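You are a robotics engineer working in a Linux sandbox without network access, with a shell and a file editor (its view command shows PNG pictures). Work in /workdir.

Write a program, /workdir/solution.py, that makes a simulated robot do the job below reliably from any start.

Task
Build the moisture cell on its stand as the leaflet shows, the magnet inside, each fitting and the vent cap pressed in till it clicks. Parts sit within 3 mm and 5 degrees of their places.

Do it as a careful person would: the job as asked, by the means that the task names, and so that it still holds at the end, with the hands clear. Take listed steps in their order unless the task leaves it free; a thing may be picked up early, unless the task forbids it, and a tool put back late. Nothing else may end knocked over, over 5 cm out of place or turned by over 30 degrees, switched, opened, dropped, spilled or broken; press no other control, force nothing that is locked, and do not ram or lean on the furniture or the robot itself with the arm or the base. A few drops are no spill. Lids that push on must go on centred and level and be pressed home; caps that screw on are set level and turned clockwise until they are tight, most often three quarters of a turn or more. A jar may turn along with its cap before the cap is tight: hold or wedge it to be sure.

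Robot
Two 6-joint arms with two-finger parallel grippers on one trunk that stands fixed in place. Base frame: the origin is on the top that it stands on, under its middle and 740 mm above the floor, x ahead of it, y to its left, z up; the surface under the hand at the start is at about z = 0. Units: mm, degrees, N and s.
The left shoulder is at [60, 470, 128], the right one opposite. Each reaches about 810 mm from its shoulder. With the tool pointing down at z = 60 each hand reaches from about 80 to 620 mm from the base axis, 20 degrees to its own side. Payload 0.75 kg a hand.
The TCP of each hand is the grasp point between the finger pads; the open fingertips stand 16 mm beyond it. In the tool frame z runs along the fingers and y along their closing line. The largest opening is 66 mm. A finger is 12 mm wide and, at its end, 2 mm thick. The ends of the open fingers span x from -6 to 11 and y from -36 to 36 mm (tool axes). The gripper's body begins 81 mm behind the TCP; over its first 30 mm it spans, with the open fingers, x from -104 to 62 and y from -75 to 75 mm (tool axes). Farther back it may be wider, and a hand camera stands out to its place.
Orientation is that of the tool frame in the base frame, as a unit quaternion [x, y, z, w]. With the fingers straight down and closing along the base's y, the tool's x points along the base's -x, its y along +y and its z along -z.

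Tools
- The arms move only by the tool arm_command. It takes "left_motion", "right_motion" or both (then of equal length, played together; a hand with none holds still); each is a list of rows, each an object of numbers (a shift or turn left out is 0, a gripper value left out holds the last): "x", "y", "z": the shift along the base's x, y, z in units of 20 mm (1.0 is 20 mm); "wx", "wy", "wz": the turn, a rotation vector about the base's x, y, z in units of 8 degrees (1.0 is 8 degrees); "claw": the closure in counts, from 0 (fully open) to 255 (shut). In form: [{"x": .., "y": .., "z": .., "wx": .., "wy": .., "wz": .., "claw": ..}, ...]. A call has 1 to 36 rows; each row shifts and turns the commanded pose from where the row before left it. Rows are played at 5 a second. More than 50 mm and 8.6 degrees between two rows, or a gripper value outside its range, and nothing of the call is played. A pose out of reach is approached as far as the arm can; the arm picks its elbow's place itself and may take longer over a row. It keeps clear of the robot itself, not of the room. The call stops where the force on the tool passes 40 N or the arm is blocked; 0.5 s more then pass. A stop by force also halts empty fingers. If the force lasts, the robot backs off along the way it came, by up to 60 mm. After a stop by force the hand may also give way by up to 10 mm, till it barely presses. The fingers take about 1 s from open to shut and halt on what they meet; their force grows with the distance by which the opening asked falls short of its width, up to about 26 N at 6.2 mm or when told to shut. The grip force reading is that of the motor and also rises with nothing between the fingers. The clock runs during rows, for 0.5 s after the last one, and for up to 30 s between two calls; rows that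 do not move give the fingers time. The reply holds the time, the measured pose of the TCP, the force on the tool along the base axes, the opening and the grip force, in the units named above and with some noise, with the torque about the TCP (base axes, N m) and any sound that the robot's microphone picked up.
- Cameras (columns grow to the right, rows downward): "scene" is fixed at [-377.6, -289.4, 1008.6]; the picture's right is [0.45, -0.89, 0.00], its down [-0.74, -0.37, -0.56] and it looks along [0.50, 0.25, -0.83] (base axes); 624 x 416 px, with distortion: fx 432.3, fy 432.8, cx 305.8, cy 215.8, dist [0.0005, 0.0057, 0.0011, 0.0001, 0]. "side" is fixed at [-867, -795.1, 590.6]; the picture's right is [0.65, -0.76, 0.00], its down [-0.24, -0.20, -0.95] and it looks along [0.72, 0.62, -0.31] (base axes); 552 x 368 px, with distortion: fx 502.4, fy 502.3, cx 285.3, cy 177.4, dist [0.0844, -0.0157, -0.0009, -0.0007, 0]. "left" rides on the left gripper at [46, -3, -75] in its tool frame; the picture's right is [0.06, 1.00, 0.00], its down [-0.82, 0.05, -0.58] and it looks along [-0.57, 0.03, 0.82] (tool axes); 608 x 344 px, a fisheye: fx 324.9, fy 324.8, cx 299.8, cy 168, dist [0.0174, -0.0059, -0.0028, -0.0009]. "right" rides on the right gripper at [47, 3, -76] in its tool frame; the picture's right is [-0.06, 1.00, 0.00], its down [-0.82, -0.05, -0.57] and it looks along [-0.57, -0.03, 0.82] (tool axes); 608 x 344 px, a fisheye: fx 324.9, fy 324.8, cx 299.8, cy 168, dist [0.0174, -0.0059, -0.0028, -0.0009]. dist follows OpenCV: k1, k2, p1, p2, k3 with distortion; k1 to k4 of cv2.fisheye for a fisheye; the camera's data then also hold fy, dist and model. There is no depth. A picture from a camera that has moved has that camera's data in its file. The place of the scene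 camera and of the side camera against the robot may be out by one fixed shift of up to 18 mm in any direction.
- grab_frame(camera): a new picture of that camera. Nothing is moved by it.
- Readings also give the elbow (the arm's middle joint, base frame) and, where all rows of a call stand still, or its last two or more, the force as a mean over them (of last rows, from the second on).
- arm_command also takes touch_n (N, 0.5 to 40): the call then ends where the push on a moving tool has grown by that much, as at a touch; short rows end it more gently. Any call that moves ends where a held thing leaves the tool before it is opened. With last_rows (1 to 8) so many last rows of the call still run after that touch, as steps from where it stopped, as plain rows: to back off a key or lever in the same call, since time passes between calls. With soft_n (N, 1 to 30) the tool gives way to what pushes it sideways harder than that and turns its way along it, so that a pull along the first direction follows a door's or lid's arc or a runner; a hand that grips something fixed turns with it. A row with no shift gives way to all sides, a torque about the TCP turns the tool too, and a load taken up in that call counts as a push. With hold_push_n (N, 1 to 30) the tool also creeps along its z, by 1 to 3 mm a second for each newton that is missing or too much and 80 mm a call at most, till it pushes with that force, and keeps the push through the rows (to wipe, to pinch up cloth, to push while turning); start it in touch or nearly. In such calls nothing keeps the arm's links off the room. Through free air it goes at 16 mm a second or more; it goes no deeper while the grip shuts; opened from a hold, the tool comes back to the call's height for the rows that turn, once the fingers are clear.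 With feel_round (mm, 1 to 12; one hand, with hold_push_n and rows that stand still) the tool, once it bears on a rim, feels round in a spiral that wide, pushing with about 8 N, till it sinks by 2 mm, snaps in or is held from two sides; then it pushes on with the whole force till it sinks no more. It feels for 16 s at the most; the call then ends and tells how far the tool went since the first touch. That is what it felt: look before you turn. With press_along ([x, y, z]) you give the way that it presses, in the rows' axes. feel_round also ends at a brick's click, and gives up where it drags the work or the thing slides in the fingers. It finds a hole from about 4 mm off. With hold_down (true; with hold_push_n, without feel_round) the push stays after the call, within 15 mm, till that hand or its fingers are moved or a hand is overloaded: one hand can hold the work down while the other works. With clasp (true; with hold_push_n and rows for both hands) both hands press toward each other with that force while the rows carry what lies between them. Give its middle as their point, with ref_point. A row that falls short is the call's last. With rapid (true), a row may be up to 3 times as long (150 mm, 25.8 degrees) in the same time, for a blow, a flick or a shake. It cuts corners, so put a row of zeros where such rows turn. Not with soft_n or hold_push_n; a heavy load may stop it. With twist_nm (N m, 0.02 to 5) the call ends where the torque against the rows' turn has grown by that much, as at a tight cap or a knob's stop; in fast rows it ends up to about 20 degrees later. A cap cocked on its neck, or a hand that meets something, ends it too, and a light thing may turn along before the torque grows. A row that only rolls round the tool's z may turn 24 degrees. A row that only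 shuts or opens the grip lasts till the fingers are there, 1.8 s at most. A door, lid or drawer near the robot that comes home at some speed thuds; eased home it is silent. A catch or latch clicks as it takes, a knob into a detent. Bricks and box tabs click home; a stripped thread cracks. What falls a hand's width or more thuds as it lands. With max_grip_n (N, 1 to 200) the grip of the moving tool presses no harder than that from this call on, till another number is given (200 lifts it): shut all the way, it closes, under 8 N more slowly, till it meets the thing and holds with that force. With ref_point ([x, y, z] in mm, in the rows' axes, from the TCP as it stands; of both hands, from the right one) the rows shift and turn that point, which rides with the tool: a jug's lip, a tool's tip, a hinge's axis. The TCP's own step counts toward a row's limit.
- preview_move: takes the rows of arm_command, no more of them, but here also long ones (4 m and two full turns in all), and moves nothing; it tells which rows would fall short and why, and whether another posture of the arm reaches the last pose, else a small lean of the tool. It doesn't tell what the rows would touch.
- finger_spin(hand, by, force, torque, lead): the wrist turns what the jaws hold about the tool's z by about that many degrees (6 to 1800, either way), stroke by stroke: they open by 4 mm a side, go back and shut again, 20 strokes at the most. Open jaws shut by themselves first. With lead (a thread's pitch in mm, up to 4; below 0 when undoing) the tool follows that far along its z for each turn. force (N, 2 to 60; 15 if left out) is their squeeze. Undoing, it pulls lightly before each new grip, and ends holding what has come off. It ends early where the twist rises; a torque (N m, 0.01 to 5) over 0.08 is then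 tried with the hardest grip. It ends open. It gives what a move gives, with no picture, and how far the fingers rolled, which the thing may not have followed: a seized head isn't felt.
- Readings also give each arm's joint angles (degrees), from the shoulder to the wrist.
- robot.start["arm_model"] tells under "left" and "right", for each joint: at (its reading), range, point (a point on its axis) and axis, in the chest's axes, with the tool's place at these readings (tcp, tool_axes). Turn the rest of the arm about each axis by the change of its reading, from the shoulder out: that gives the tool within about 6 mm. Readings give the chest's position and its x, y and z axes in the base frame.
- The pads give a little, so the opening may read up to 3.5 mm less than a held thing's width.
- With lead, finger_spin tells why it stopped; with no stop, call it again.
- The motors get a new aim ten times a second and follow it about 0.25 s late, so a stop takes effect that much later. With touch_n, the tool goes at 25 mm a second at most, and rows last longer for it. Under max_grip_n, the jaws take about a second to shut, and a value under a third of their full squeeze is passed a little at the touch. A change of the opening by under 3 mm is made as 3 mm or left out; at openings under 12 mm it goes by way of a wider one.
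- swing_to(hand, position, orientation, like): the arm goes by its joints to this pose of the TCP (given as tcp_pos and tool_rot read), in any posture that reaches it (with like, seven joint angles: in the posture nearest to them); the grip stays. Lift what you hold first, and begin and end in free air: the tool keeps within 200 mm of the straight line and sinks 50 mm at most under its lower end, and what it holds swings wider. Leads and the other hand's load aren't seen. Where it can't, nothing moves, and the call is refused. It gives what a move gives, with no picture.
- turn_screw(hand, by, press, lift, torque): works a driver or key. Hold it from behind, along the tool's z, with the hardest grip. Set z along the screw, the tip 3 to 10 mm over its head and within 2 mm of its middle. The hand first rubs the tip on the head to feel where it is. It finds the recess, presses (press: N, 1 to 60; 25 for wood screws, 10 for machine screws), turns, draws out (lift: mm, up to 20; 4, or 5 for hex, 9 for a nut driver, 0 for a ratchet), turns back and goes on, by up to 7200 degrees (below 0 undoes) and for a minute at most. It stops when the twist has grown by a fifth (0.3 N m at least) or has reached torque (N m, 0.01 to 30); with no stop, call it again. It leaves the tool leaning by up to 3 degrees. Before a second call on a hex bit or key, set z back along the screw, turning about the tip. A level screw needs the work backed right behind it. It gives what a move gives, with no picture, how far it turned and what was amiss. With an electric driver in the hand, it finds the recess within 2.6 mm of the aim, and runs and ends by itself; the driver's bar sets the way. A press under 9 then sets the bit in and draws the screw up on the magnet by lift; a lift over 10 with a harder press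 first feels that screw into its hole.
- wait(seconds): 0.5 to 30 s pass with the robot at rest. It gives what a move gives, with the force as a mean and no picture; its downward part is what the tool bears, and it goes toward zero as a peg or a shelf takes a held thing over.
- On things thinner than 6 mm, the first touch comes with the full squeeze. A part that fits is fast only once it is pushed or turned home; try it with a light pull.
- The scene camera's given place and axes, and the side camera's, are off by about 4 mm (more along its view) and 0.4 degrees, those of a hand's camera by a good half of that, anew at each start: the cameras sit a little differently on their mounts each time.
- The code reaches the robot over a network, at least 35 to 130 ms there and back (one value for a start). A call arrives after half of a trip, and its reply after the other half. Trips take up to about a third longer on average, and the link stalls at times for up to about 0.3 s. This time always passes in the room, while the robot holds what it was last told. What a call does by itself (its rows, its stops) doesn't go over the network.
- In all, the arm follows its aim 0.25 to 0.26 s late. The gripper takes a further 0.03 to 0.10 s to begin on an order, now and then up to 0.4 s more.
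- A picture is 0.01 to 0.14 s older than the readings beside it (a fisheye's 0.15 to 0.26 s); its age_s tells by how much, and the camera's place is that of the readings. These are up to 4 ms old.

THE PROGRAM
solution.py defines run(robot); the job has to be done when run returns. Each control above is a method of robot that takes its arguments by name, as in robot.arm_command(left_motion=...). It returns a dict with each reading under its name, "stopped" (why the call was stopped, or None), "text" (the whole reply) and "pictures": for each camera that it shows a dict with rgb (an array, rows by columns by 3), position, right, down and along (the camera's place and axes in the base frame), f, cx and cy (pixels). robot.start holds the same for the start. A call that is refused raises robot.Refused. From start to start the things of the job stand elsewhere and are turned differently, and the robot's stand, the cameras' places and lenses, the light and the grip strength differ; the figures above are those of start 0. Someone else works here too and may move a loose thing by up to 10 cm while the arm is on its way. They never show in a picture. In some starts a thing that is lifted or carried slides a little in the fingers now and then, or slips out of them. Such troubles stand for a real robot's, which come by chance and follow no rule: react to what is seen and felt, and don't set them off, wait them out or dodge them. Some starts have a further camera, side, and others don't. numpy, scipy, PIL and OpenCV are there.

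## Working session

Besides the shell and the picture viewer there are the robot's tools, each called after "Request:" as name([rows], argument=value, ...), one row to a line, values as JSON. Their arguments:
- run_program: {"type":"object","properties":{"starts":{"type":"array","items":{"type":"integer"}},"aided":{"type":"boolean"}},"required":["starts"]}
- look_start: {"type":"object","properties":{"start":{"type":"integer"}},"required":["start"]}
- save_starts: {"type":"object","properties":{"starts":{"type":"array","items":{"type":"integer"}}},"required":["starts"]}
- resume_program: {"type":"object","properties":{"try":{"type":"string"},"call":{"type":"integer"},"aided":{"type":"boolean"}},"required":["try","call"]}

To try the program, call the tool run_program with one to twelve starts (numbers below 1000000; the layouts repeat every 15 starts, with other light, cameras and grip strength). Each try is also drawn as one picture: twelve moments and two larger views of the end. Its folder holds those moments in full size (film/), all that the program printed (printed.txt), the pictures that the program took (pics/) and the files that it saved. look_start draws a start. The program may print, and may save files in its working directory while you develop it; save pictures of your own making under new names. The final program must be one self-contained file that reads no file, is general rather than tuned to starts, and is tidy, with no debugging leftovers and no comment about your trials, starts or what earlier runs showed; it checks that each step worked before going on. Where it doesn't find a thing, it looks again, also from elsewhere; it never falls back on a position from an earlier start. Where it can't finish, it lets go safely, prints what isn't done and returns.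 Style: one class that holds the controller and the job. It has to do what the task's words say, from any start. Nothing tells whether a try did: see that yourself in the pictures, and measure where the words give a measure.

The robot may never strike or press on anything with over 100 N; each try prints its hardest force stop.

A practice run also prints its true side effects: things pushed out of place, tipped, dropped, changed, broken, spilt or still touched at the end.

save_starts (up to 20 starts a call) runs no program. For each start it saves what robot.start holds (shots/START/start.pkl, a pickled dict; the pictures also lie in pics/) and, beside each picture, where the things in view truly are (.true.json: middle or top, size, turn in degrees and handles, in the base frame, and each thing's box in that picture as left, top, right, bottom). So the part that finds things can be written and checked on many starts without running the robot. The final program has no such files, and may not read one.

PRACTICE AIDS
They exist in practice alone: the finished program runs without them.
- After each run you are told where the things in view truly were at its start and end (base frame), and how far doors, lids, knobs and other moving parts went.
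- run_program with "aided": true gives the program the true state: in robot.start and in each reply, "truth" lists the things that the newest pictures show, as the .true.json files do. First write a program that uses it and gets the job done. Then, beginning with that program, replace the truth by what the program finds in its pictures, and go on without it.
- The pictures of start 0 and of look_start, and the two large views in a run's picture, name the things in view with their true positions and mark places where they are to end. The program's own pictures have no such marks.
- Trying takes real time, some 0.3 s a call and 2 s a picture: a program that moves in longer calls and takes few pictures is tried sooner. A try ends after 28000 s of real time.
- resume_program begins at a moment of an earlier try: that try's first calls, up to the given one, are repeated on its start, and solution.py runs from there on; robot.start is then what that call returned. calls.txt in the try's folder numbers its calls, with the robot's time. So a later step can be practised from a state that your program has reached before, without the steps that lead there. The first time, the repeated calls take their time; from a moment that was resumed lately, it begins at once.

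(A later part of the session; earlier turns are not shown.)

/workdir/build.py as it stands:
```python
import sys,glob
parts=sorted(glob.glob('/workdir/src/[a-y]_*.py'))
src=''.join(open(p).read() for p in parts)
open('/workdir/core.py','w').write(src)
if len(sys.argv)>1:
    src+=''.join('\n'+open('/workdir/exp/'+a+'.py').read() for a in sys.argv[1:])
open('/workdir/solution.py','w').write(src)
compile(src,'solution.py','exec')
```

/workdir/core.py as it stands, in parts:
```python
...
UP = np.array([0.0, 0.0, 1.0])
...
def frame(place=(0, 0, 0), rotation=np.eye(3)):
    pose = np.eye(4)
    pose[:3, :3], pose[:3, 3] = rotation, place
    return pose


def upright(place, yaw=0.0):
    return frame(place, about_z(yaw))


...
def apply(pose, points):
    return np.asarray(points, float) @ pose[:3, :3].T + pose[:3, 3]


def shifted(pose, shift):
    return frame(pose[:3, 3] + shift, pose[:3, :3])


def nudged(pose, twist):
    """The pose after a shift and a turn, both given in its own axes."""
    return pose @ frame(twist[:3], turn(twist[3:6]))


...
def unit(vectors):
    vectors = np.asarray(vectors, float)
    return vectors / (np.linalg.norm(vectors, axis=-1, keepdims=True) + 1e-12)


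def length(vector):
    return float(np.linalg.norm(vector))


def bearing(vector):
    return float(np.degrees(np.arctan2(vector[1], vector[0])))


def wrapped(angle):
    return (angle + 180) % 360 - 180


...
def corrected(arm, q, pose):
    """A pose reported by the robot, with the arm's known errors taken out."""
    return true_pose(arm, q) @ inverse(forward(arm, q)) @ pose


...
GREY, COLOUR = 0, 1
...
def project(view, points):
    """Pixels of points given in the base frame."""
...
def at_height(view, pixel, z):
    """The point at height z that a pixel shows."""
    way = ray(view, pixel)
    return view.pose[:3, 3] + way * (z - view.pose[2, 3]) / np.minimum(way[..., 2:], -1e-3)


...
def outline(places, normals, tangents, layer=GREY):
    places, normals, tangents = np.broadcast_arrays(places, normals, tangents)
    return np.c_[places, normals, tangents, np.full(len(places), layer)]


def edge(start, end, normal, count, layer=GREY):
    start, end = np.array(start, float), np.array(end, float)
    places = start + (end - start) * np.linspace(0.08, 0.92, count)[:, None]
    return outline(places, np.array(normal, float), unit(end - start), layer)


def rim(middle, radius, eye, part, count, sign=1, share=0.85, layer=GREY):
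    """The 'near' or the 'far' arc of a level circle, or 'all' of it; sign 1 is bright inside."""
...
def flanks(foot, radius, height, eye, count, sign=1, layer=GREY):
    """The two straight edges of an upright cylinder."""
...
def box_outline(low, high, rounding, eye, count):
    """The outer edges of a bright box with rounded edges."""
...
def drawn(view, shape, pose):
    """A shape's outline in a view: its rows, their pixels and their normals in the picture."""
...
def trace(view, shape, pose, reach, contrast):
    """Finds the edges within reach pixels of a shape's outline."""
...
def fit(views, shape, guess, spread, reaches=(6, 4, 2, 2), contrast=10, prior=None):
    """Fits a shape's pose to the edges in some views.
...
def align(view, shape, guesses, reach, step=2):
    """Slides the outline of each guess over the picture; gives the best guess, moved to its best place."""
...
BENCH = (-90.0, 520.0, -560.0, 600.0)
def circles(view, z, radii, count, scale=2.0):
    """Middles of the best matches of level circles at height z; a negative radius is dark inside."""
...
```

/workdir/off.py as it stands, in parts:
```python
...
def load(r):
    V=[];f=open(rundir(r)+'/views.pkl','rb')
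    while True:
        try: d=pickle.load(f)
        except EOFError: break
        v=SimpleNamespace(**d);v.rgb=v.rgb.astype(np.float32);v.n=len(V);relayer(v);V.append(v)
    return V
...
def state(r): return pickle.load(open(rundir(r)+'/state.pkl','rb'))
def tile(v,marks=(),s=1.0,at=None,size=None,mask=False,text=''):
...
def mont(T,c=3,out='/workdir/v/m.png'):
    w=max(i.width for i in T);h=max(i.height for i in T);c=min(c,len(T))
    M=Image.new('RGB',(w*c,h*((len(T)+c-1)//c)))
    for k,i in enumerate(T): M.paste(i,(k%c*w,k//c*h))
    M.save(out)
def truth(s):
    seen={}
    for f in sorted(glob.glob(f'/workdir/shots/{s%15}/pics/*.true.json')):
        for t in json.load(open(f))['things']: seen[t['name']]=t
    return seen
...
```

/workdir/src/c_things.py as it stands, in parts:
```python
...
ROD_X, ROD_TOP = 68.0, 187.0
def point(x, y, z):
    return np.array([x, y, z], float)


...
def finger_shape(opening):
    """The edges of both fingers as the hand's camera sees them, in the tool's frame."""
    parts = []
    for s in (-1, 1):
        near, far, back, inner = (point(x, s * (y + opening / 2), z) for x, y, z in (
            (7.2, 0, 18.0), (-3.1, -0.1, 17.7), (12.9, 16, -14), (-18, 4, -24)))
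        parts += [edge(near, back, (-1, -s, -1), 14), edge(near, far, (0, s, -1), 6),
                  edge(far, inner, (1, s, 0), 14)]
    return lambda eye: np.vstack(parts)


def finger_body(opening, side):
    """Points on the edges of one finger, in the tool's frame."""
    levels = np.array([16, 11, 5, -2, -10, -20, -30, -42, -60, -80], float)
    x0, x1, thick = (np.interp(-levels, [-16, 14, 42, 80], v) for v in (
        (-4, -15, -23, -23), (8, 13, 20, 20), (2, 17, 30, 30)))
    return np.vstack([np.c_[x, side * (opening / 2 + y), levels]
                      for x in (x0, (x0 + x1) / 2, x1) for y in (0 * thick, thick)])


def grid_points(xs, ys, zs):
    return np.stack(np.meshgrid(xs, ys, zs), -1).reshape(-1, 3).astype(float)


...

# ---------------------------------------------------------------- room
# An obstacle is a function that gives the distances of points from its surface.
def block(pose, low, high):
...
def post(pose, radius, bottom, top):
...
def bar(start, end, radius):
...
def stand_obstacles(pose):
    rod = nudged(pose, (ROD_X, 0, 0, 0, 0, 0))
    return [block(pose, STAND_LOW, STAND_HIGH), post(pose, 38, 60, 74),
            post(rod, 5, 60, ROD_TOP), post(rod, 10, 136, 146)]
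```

View /workdir/v/m.png

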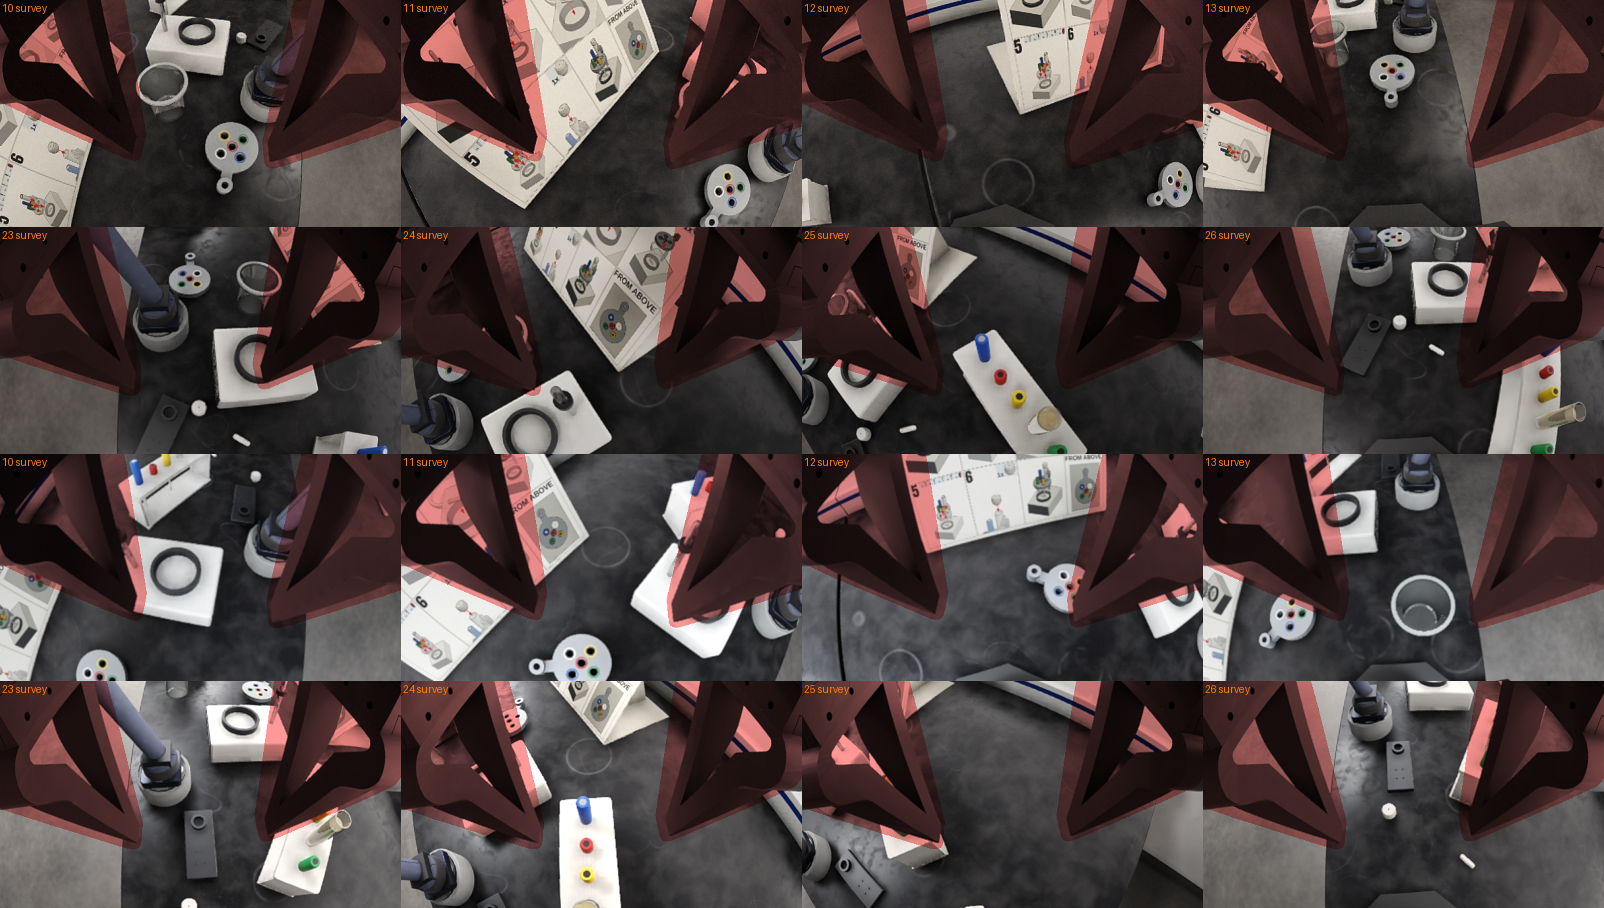

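```bash
cd /workdir; python3 - <<'E'
p='src/c_things.py';s=open(p).read()
s=s.replace("(7.2, 0, 18.0), (-3.1, -0.1, 17.7), (12.9, 16, -14), (-18, 4, -24)","(8.4, 0, 15.6), (-1.9, -0.1, 15.3), (14.1, 16, -16.4), (-16.8, 4, -26.4)")
s=s.replace("(-4, -15, -23, -23), (8, 13, 20, 20)","(-3, -12, -22, -22), (9, 14, 20, 20)")
a=s.index("# ---------------------------------------------------------------- room")
s=s[:a]+'''# The vessel's and the lid's frames lie under their middles, the lid's x toward its eye.
# A fitting's and the cap's frames lie at the shoulder between head and plug.

LID_TOP, LID_SEAT = 19.0, 139.0
RACK_TOP, RACK_PITCH = 92.0, 37.7
PLUG = 12.0


def fitting(port, slot, head, below, hue=None, radius=8.0):
    """A fitting: its port in the lid, its slot in the rack, its head's height and its length below that."""
    return SimpleNamespace(
        port=point(*(16.26 * np.array(port)), LID_TOP), slot=point(slot * RACK_PITCH, 0, RACK_TOP),
        head=head, below=below, hue=hue, radius=radius, rest=RACK_TOP,
        shape=lambda eye: head_shape(eye, radius, head), body=[(radius, 0, head), (6, -PLUG, 0), (2, -below, 0)])


def head_shape(eye, radius, height):
    return np.vstack([flanks(UP, radius, height - 2, eye, 8, 1, COLOUR),
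                      rim(UP * 0, radius, eye, 'near', 6, 1, 0.8, COLOUR),
                      rim(UP * (height - 0.5), radius - 0.4, eye, 'far', 6, 1, 0.8, COLOUR)])


def vessel_shape(eye):
    return np.vstack([rim(UP * 86, 41, eye, 'far', 30, 1, 0.95), rim(UP * 82, 41, eye, 'near', 30, 1, 0.95),
                      rim(UP * 82, 35.3, eye, 'far', 24, -1), rim(UP * 86, 35.3, eye, 'near', 24, -1)])


def lid_shape(eye):
    boss = point(ROD_X, 0, 0)
    disc = np.vstack([rim(UP * LID_TOP, 45, eye, 'far', 36, 1, 0.95), rim(UP * 7, 45, eye, 'near', 30, 1, 0.9)])
    ear = np.vstack([rim(boss + UP * 27, 12, eye, 'far', 14), rim(boss + UP * 7, 12, eye, 'near', 10)])
    parts = [disc[(disc[:, 0] < 0) | (abs(disc[:, 1]) > 15)], ear[ear[:, 0] > ROD_X - 6],
             rim(boss + UP * 27, 6, eye, 'near', 6, -1, 0.7)]
    for name in FITTINGS:
        port = PARTS[name].port
        parts.append(rim(port - UP * 0.7, 6.6, eye, 'near', 6, -1, 0.7))
        if name in ('septum stopper', 'dosing tip', 'platinum electrode'):
            parts.append(rim(port, 9.3, eye, 'all', 10, 1, layer=COLOUR))
    return np.vstack(parts)


def cap_shape(eye):
    return np.vstack([rim(UP * 14, 12, eye, 'far', 14), rim(UP * 0, 12, eye, 'near', 12),
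                      flanks(UP * 0, 12, 14, eye, 3)])


def magnet_shape(eye):
    along = unit(np.array([1, 0, 0]) - unit(eye) * unit(eye)[0])
    across = np.cross(unit(eye), along)
    parts = []
    for s in (-1, 1):
        angles = np.radians(np.linspace(-65, 65, 6))[:, None]
        radial = s * np.cos(angles) * along + np.sin(angles) * across
        parts += [edge(point(-11, 0, 0) + 4 * s * across, point(11, 0, 0) + 4 * s * across, s * across, 9),
                  outline(point(11 * s, 0, 0) + 4 * radial, radial, np.cross(unit(eye), radial))]
    return np.vstack(parts)


def rack_shape(names):
    """The rack with those of the coloured fittings that still stand in it."""
    def shape(eye):
        parts = [box_outline((-105, -35, RACK_TOP - 5), (105, 35, RACK_TOP), 0, eye, 12)]
        for part in (PARTS[name] for name in names if PARTS[name].hue is not None):
            parts.append(part.shape(eye - part.slot) + np.r_[part.slot, np.zeros(7)])
        return np.vstack(parts)
    return shape


def leaflet_shape(eye):
    """The foot and the sides of the leaflet, which leans back along its x."""
    return np.vstack([edge((0, -210, 2), (0, 210, 2), (-1, 0, -1), 40)]
                     + [edge((0, y, 2), (75, y, 132), (0, y, 0), 12) for y in (-210, 210)])


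PARTS = {
    'vessel': SimpleNamespace(shape=vessel_shape, rest=0.0, body=[(31, 0, 55), (41, 55, 86)]),
    'magnet': SimpleNamespace(shape=magnet_shape, rest=4.0, body=[(15, -4, 4)]),
    'lid': SimpleNamespace(shape=lid_shape, rest=0.0, body=[(34, 0, 7), (45, 7, LID_TOP)]),
    'septum stopper': fitting((0, 0), -1, 20, 12, hue=0),
    'dosing tip': fitting((-1, 1), 2, 34, 62, hue=135),
    'platinum electrode': fitting((1, 1), -2, 52, 66, hue=220),
    'drain tip': fitting((-1, -1), 0, 34, 74, hue=48),
    'drying tube': fitting((1, -1), 1, 84, 12, radius=11.0),
    'vent cap': SimpleNamespace(shape=cap_shape, rest=9.0, body=[(12, 0, 14), (9, -9, 0)]),
}
FITTINGS = [name for name, part in PARTS.items() if hasattr(part, 'port')]


def hull_of(name):
    """Points on a part's surface, in its own frame."""
    if name == 'magnet':
        return grid_points((-14, -7, 0, 7, 14), (-3, 3), (-3, 3))
    rings = [(0, *cylinder) for cylinder in PARTS[name].body] + [(ROD_X, 12, 7, 27)] * (name == 'lid')
    return np.vstack([rim(point(x, 0, z), radius, UP, 'all', 4 + int(radius / 2))[:, :3]
                      for x, radius, bottom, top in rings
                      for z in np.linspace(bottom, top, 2 + int((top - bottom) / 20))])


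def colour_spots(view, hue):
    """Pixels at the middles of the larger patches of a colour."""
    hsv = cv2.cvtColor(view.rgb, cv2.COLOR_RGB2HSV)
    mask = (abs(wrapped(hsv[..., 0] - hue)) < 22) & (hsv[..., 1] > 0.4) & (view.layers[COLOUR] > 35)
    _, _, stats, middles = cv2.connectedComponentsWithStats(mask.astype(np.uint8) * view.free)
    return [middles[k] for k in 1 + np.argsort(-stats[1:, cv2.CC_STAT_AREA])[:4]
            if stats[k, cv2.CC_STAT_AREA] > 30]


def bright_spots(view, z, least, most):
    """Poses at height z of bright patches of a given area in mm2, x along their length."""
    grey, found = view.layers[GREY], []
    for level in (0.5, 0.75):
        dark, bright = np.percentile(grey[view.free > 0], (15, 99.95))
        mask = (grey > dark + level * (bright - dark)).astype(np.uint8) * view.free
        count, labels, stats, middles = cv2.connectedComponentsWithStats(mask)
        for k in range(1, count):
            place = at_height(view, middles[k], z)
            area = stats[k, cv2.CC_STAT_AREA] * (length(place - view.pose[:3, 3]) / view.focal[0]) ** 2
            on_bench = BENCH[0] < place[0] < BENCH[1] and BENCH[2] < place[1] < BENCH[3]
            if least < area < most and on_bench and all(length(place - p[:3, 3]) > 4 for p in found):
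                points = at_height(view, np.argwhere(labels == k)[:, ::-1], z)[:, :2]
                found.append(upright(place, bearing(np.linalg.eigh(np.cov(points.T))[1][:, 1])))
    return found


def rack_guesses(view):
    """Poses of the rack that two coloured heads in a view suggest."""
    heads = [(part.slot[0], at_height(view, pixel, RACK_TOP + part.head / 2))
             for part in (PARTS[name] for name in FITTINGS) if part.hue is not None
             for pixel in colour_spots(view, part.hue)]
    return [upright((a - unit((b - a) * [1, 1, 0]) * along_a) * [1, 1, 0], bearing(b - a))
            for along_a, a in heads for along_b, b in heads
            if along_b > along_a and abs(length((b - a)[:2]) - (along_b - along_a)) < 8]


def on_level(view, pose, z, middle):
    """An upright pose at height z whose given middle lies on the same line of sight."""
    place = at_height(view, project(view, apply(pose, middle)), z + middle[2])
    level = upright(place, bearing(pose[:3, 0]))
    return shifted(level, -level[:3, :3] @ middle)


def guesses_for(view, name):
    """Poses at which a view may show a thing that stands on the bench."""
    if name == 'vessel':
        return [upright(m * [1, 1, 0]) for m in circles(view, 84, (41, -35), 2)]
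    if name == 'lid':
        return [on_level(view, align(view, lid_shape, [upright(m * [1, 1, 0], yaw) for yaw in range(0, 360, 8)], 4),
                         0, UP * LID_TOP) for m in circles(view, 14, (45,), 2)]
    if name == 'magnet':
        return [shifted(pose, -unit(pose[:3, 3] - view.pose[:3, 3]) * rise / abs(unit(pose[:3, 3] - view.pose[:3, 3])[2]))
                for pose in bright_spots(view, 4, 90, 420) for rise in (0, 12)]
    if name == 'vent cap':
        return [shifted(pose, UP * -7) for pose in bright_spots(view, 16, 220, 950)]
    if name == 'rack':
        return rack_guesses(view)
    guesses = [upright((350, 250, 0), yaw) for yaw in range(-30, 31, 3)]
    return [on_level(view, align(view, leaflet_shape, guesses, 160, 5), 0, UP * 2)]


def support(views, shape, pose):
    """How strongly some views show a shape at a pose: matching edge points count for it, missing ones against."""
    total = 0.0
    for view in views:
        seen = trace(view, shape, pose, 2, 14)
        if seen.visible > 0.3 * seen.total:
            total += (len(seen.points) - 0.5 * seen.visible) / seen.total
    return total


'''+s[a:]
s+='''def thing_obstacles(name, pose):
    if name == 'stand':
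        return stand_obstacles(pose)
    if name == 'rack':
        return [block(pose, (-105, -35, 0), (105, 35, RACK_TOP))]
    if name == 'leaflet':
        return [block(nudged(pose, (0, 0, 0, 0, 30, 0)), (-3, -215, 0), (30, 215, 310)),
                block(pose, (140, -215, 0), (200, 215, 265)), block(pose, (0, -215, 0), (200, 215, 8))]
    if name == 'magnet':
        return [bar(apply(pose, (-11, 0, 0)), apply(pose, (11, 0, 0)), 4)]
    found = [post(pose, *cylinder) for cylinder in PARTS[name].body]
    return found + [post(nudged(pose, (ROD_X, 0, 0, 0, 0, 0)), 12, 7, 27)] * (name == 'lid')


'''
open(p,'w').write(s)
E
python3 build.py; cat > m_det.py <<'E'
from off import *
import sys,time
def shape_of(name): return {'rack':rack_shape(FITTINGS),'leaflet':leaflet_shape}.get(name) or PARTS[name].shape
def detect(V,name):
    sh=shape_of(name);C=[]
    for v in V:
        for g in guesses_for(v,name):
            if any(length(g[:3,3]-c[1][:3,3])<6 and (name not in('lid','rack','leaflet') or abs(wrapped(bearing(g[:3,0])-bearing(c[1][:3,0])))<8) for c in C): continue
            f=fit([v],sh,g,(8,8,.5,0,0,10),(6,3,2))
            if f.match>.5 and f.sight>.3: C.append((support(V,sh,f.pose),f.pose,v.n,f.match))
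    C.sort(key=lambda c:-c[0]);return C
TN={'vessel':'titration vessel','lid':'cell lid','magnet':'stirring magnet','vent cap':'vent cap','rack':'fitting holder','leaflet':'leaflet'}
if __name__=='__main__':
  T=[]
  for r in sys.argv[1:]:
    V=load(r);S=state(r);tr=truth(int(r.split('start')[1]))
    for v in V: a=S['arms'][v.side];v.pose=nudged(corrected(a,v.joints,v.reported),a.mount)
    for name in TN:
        t=time.time();C=detect(V,name);x=tr[TN[name]]
        print(r,name,'%.1fs'%(time.time()-t),x['centre'],x['yaw'],[(round(c[0],1),c[1][:3,3].round().tolist(),round(bearing(c[1][:3,0]))) for c in C[:3]])
        if C:
            sh=shape_of(name);v=max(V,key=lambda v:support([v],sh,C[0][1]));f=fit([v],sh,C[0][1],(8,8,.5,0,0,10),(3,2))
            size={'rack':300,'leaflet':340,'lid':170,'vessel':150}.get(name,60)
            T.append(tile(v,[(sh,f.pose)],400/size,apply(f.pose,drawn(v,sh,f.pose)[0][:,:3].mean(0)),size,text='%.2f'%f.match))
  mont(T,4)
E
python3 m_det.py 011_start4 011_start5
```

```text
011_start4 vessel 1.2s [182.0, 51.0, 43.0] -141.0 [(np.float64(2.7), [187.0, 48.0, 0.0], 0), (np.float64(-1.4), [184.0, 52.0, 0.0], -16)]
011_start4 lid 3.9s [56.0, 131.0, 14.0] -3.0 [(np.float64(2.8), [62.0, 114.0, -0.0], 87), (np.float64(0.6), [60.0, 111.0, -0.0], -92)]
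011_start4 magnet 2.1s [127.0, -215.0, 4.0] -37.0 [(np.float64(3.8), [131.0, -216.0, 4.0], 142), (np.float64(3.2), [130.0, -214.0, 4.0], 144), (np.float64(-0.0), [132.0, 504.0, 16.0], 99)]
011_start4 vent cap 0.6s [61.0, -158.0, 12.0] -132.0 [(np.float64(2.3), [66.0, -157.0, 9.0], 119), (np.float64(1.5), [66.0, -157.0, 9.0], 146), (np.float64(0.9), [64.0, 184.0, 9.0], 109)]
011_start4 rack 0.7s [258.0, -341.0, 46.0] -111.0 [(np.float64(1.8), [262.0, -343.0, -0.0], -111), (np.float64(1.7), [262.0, -344.0, -0.0], -111), (np.float64(1.7), [262.0, -342.0, -0.0], -110)]
011_start4 leaflet 6.6s [410.0, 145.0, 133.0] -87.0 [(np.float64(1.9), [320.0, 151.0, -0.0], 2), (np.float64(1.2), [318.0, 189.0, 0.0], 2), (np.float64(0.6), [324.0, 55.0, -0.0], 2)]
011_start5 vessel 1.1s [21.0, 297.0, 43.0] -169.0 [(np.float64(1.7), [25.0, 294.0, 0.0], -15)]
011_start5 lid 3.8s [258.0, 297.0, 14.0] -42.0 [(np.float64(2.1), [249.0, 283.0, -0.0], 48), (np.float64(0.9), [250.0, 283.0, -0.0], 139), (np.float64(-1.6), [249.0, 278.0, -0.0], -41)]
011_start5 magnet 1.9s [163.0, -325.0, 4.0] 131.0 [(np.float64(0.6), [168.0, -329.0, 4.0], 132), (np.float64(0.2), [211.0, 272.0, 16.0], 107), (np.float64(-0.5), [49.0, -228.0, 16.0], 93)]
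011_start5 vent cap 0.7s [37.0, -228.0, 12.0] 179.0 [(np.float64(2.1), [40.0, -227.0, 9.0], 79), (np.float64(2.0), [40.0, -226.0, 9.0], 81), (np.float64(1.1), [296.0, 337.0, 9.0], 164)]
011_start5 rack 0.6s [231.0, -126.0, 46.0] -119.0 [(np.float64(2.7), [235.0, -127.0, -0.0], -120), (np.float64(2.6), [235.0, -127.0, -0.0], -120), (np.float64(2.3), [234.0, -128.0, -0.0], -120)]
011_start5 leaflet 6.9s [500.0, 303.0, 133.0] -92.0 [(np.float64(4.5), [406.0, 304.0, 0.0], -1), (np.float64(4.5), [406.0, 304.0, 0.0], -1), (np.float64(3.3), [404.0, 305.0, 0.0], -1)]
```

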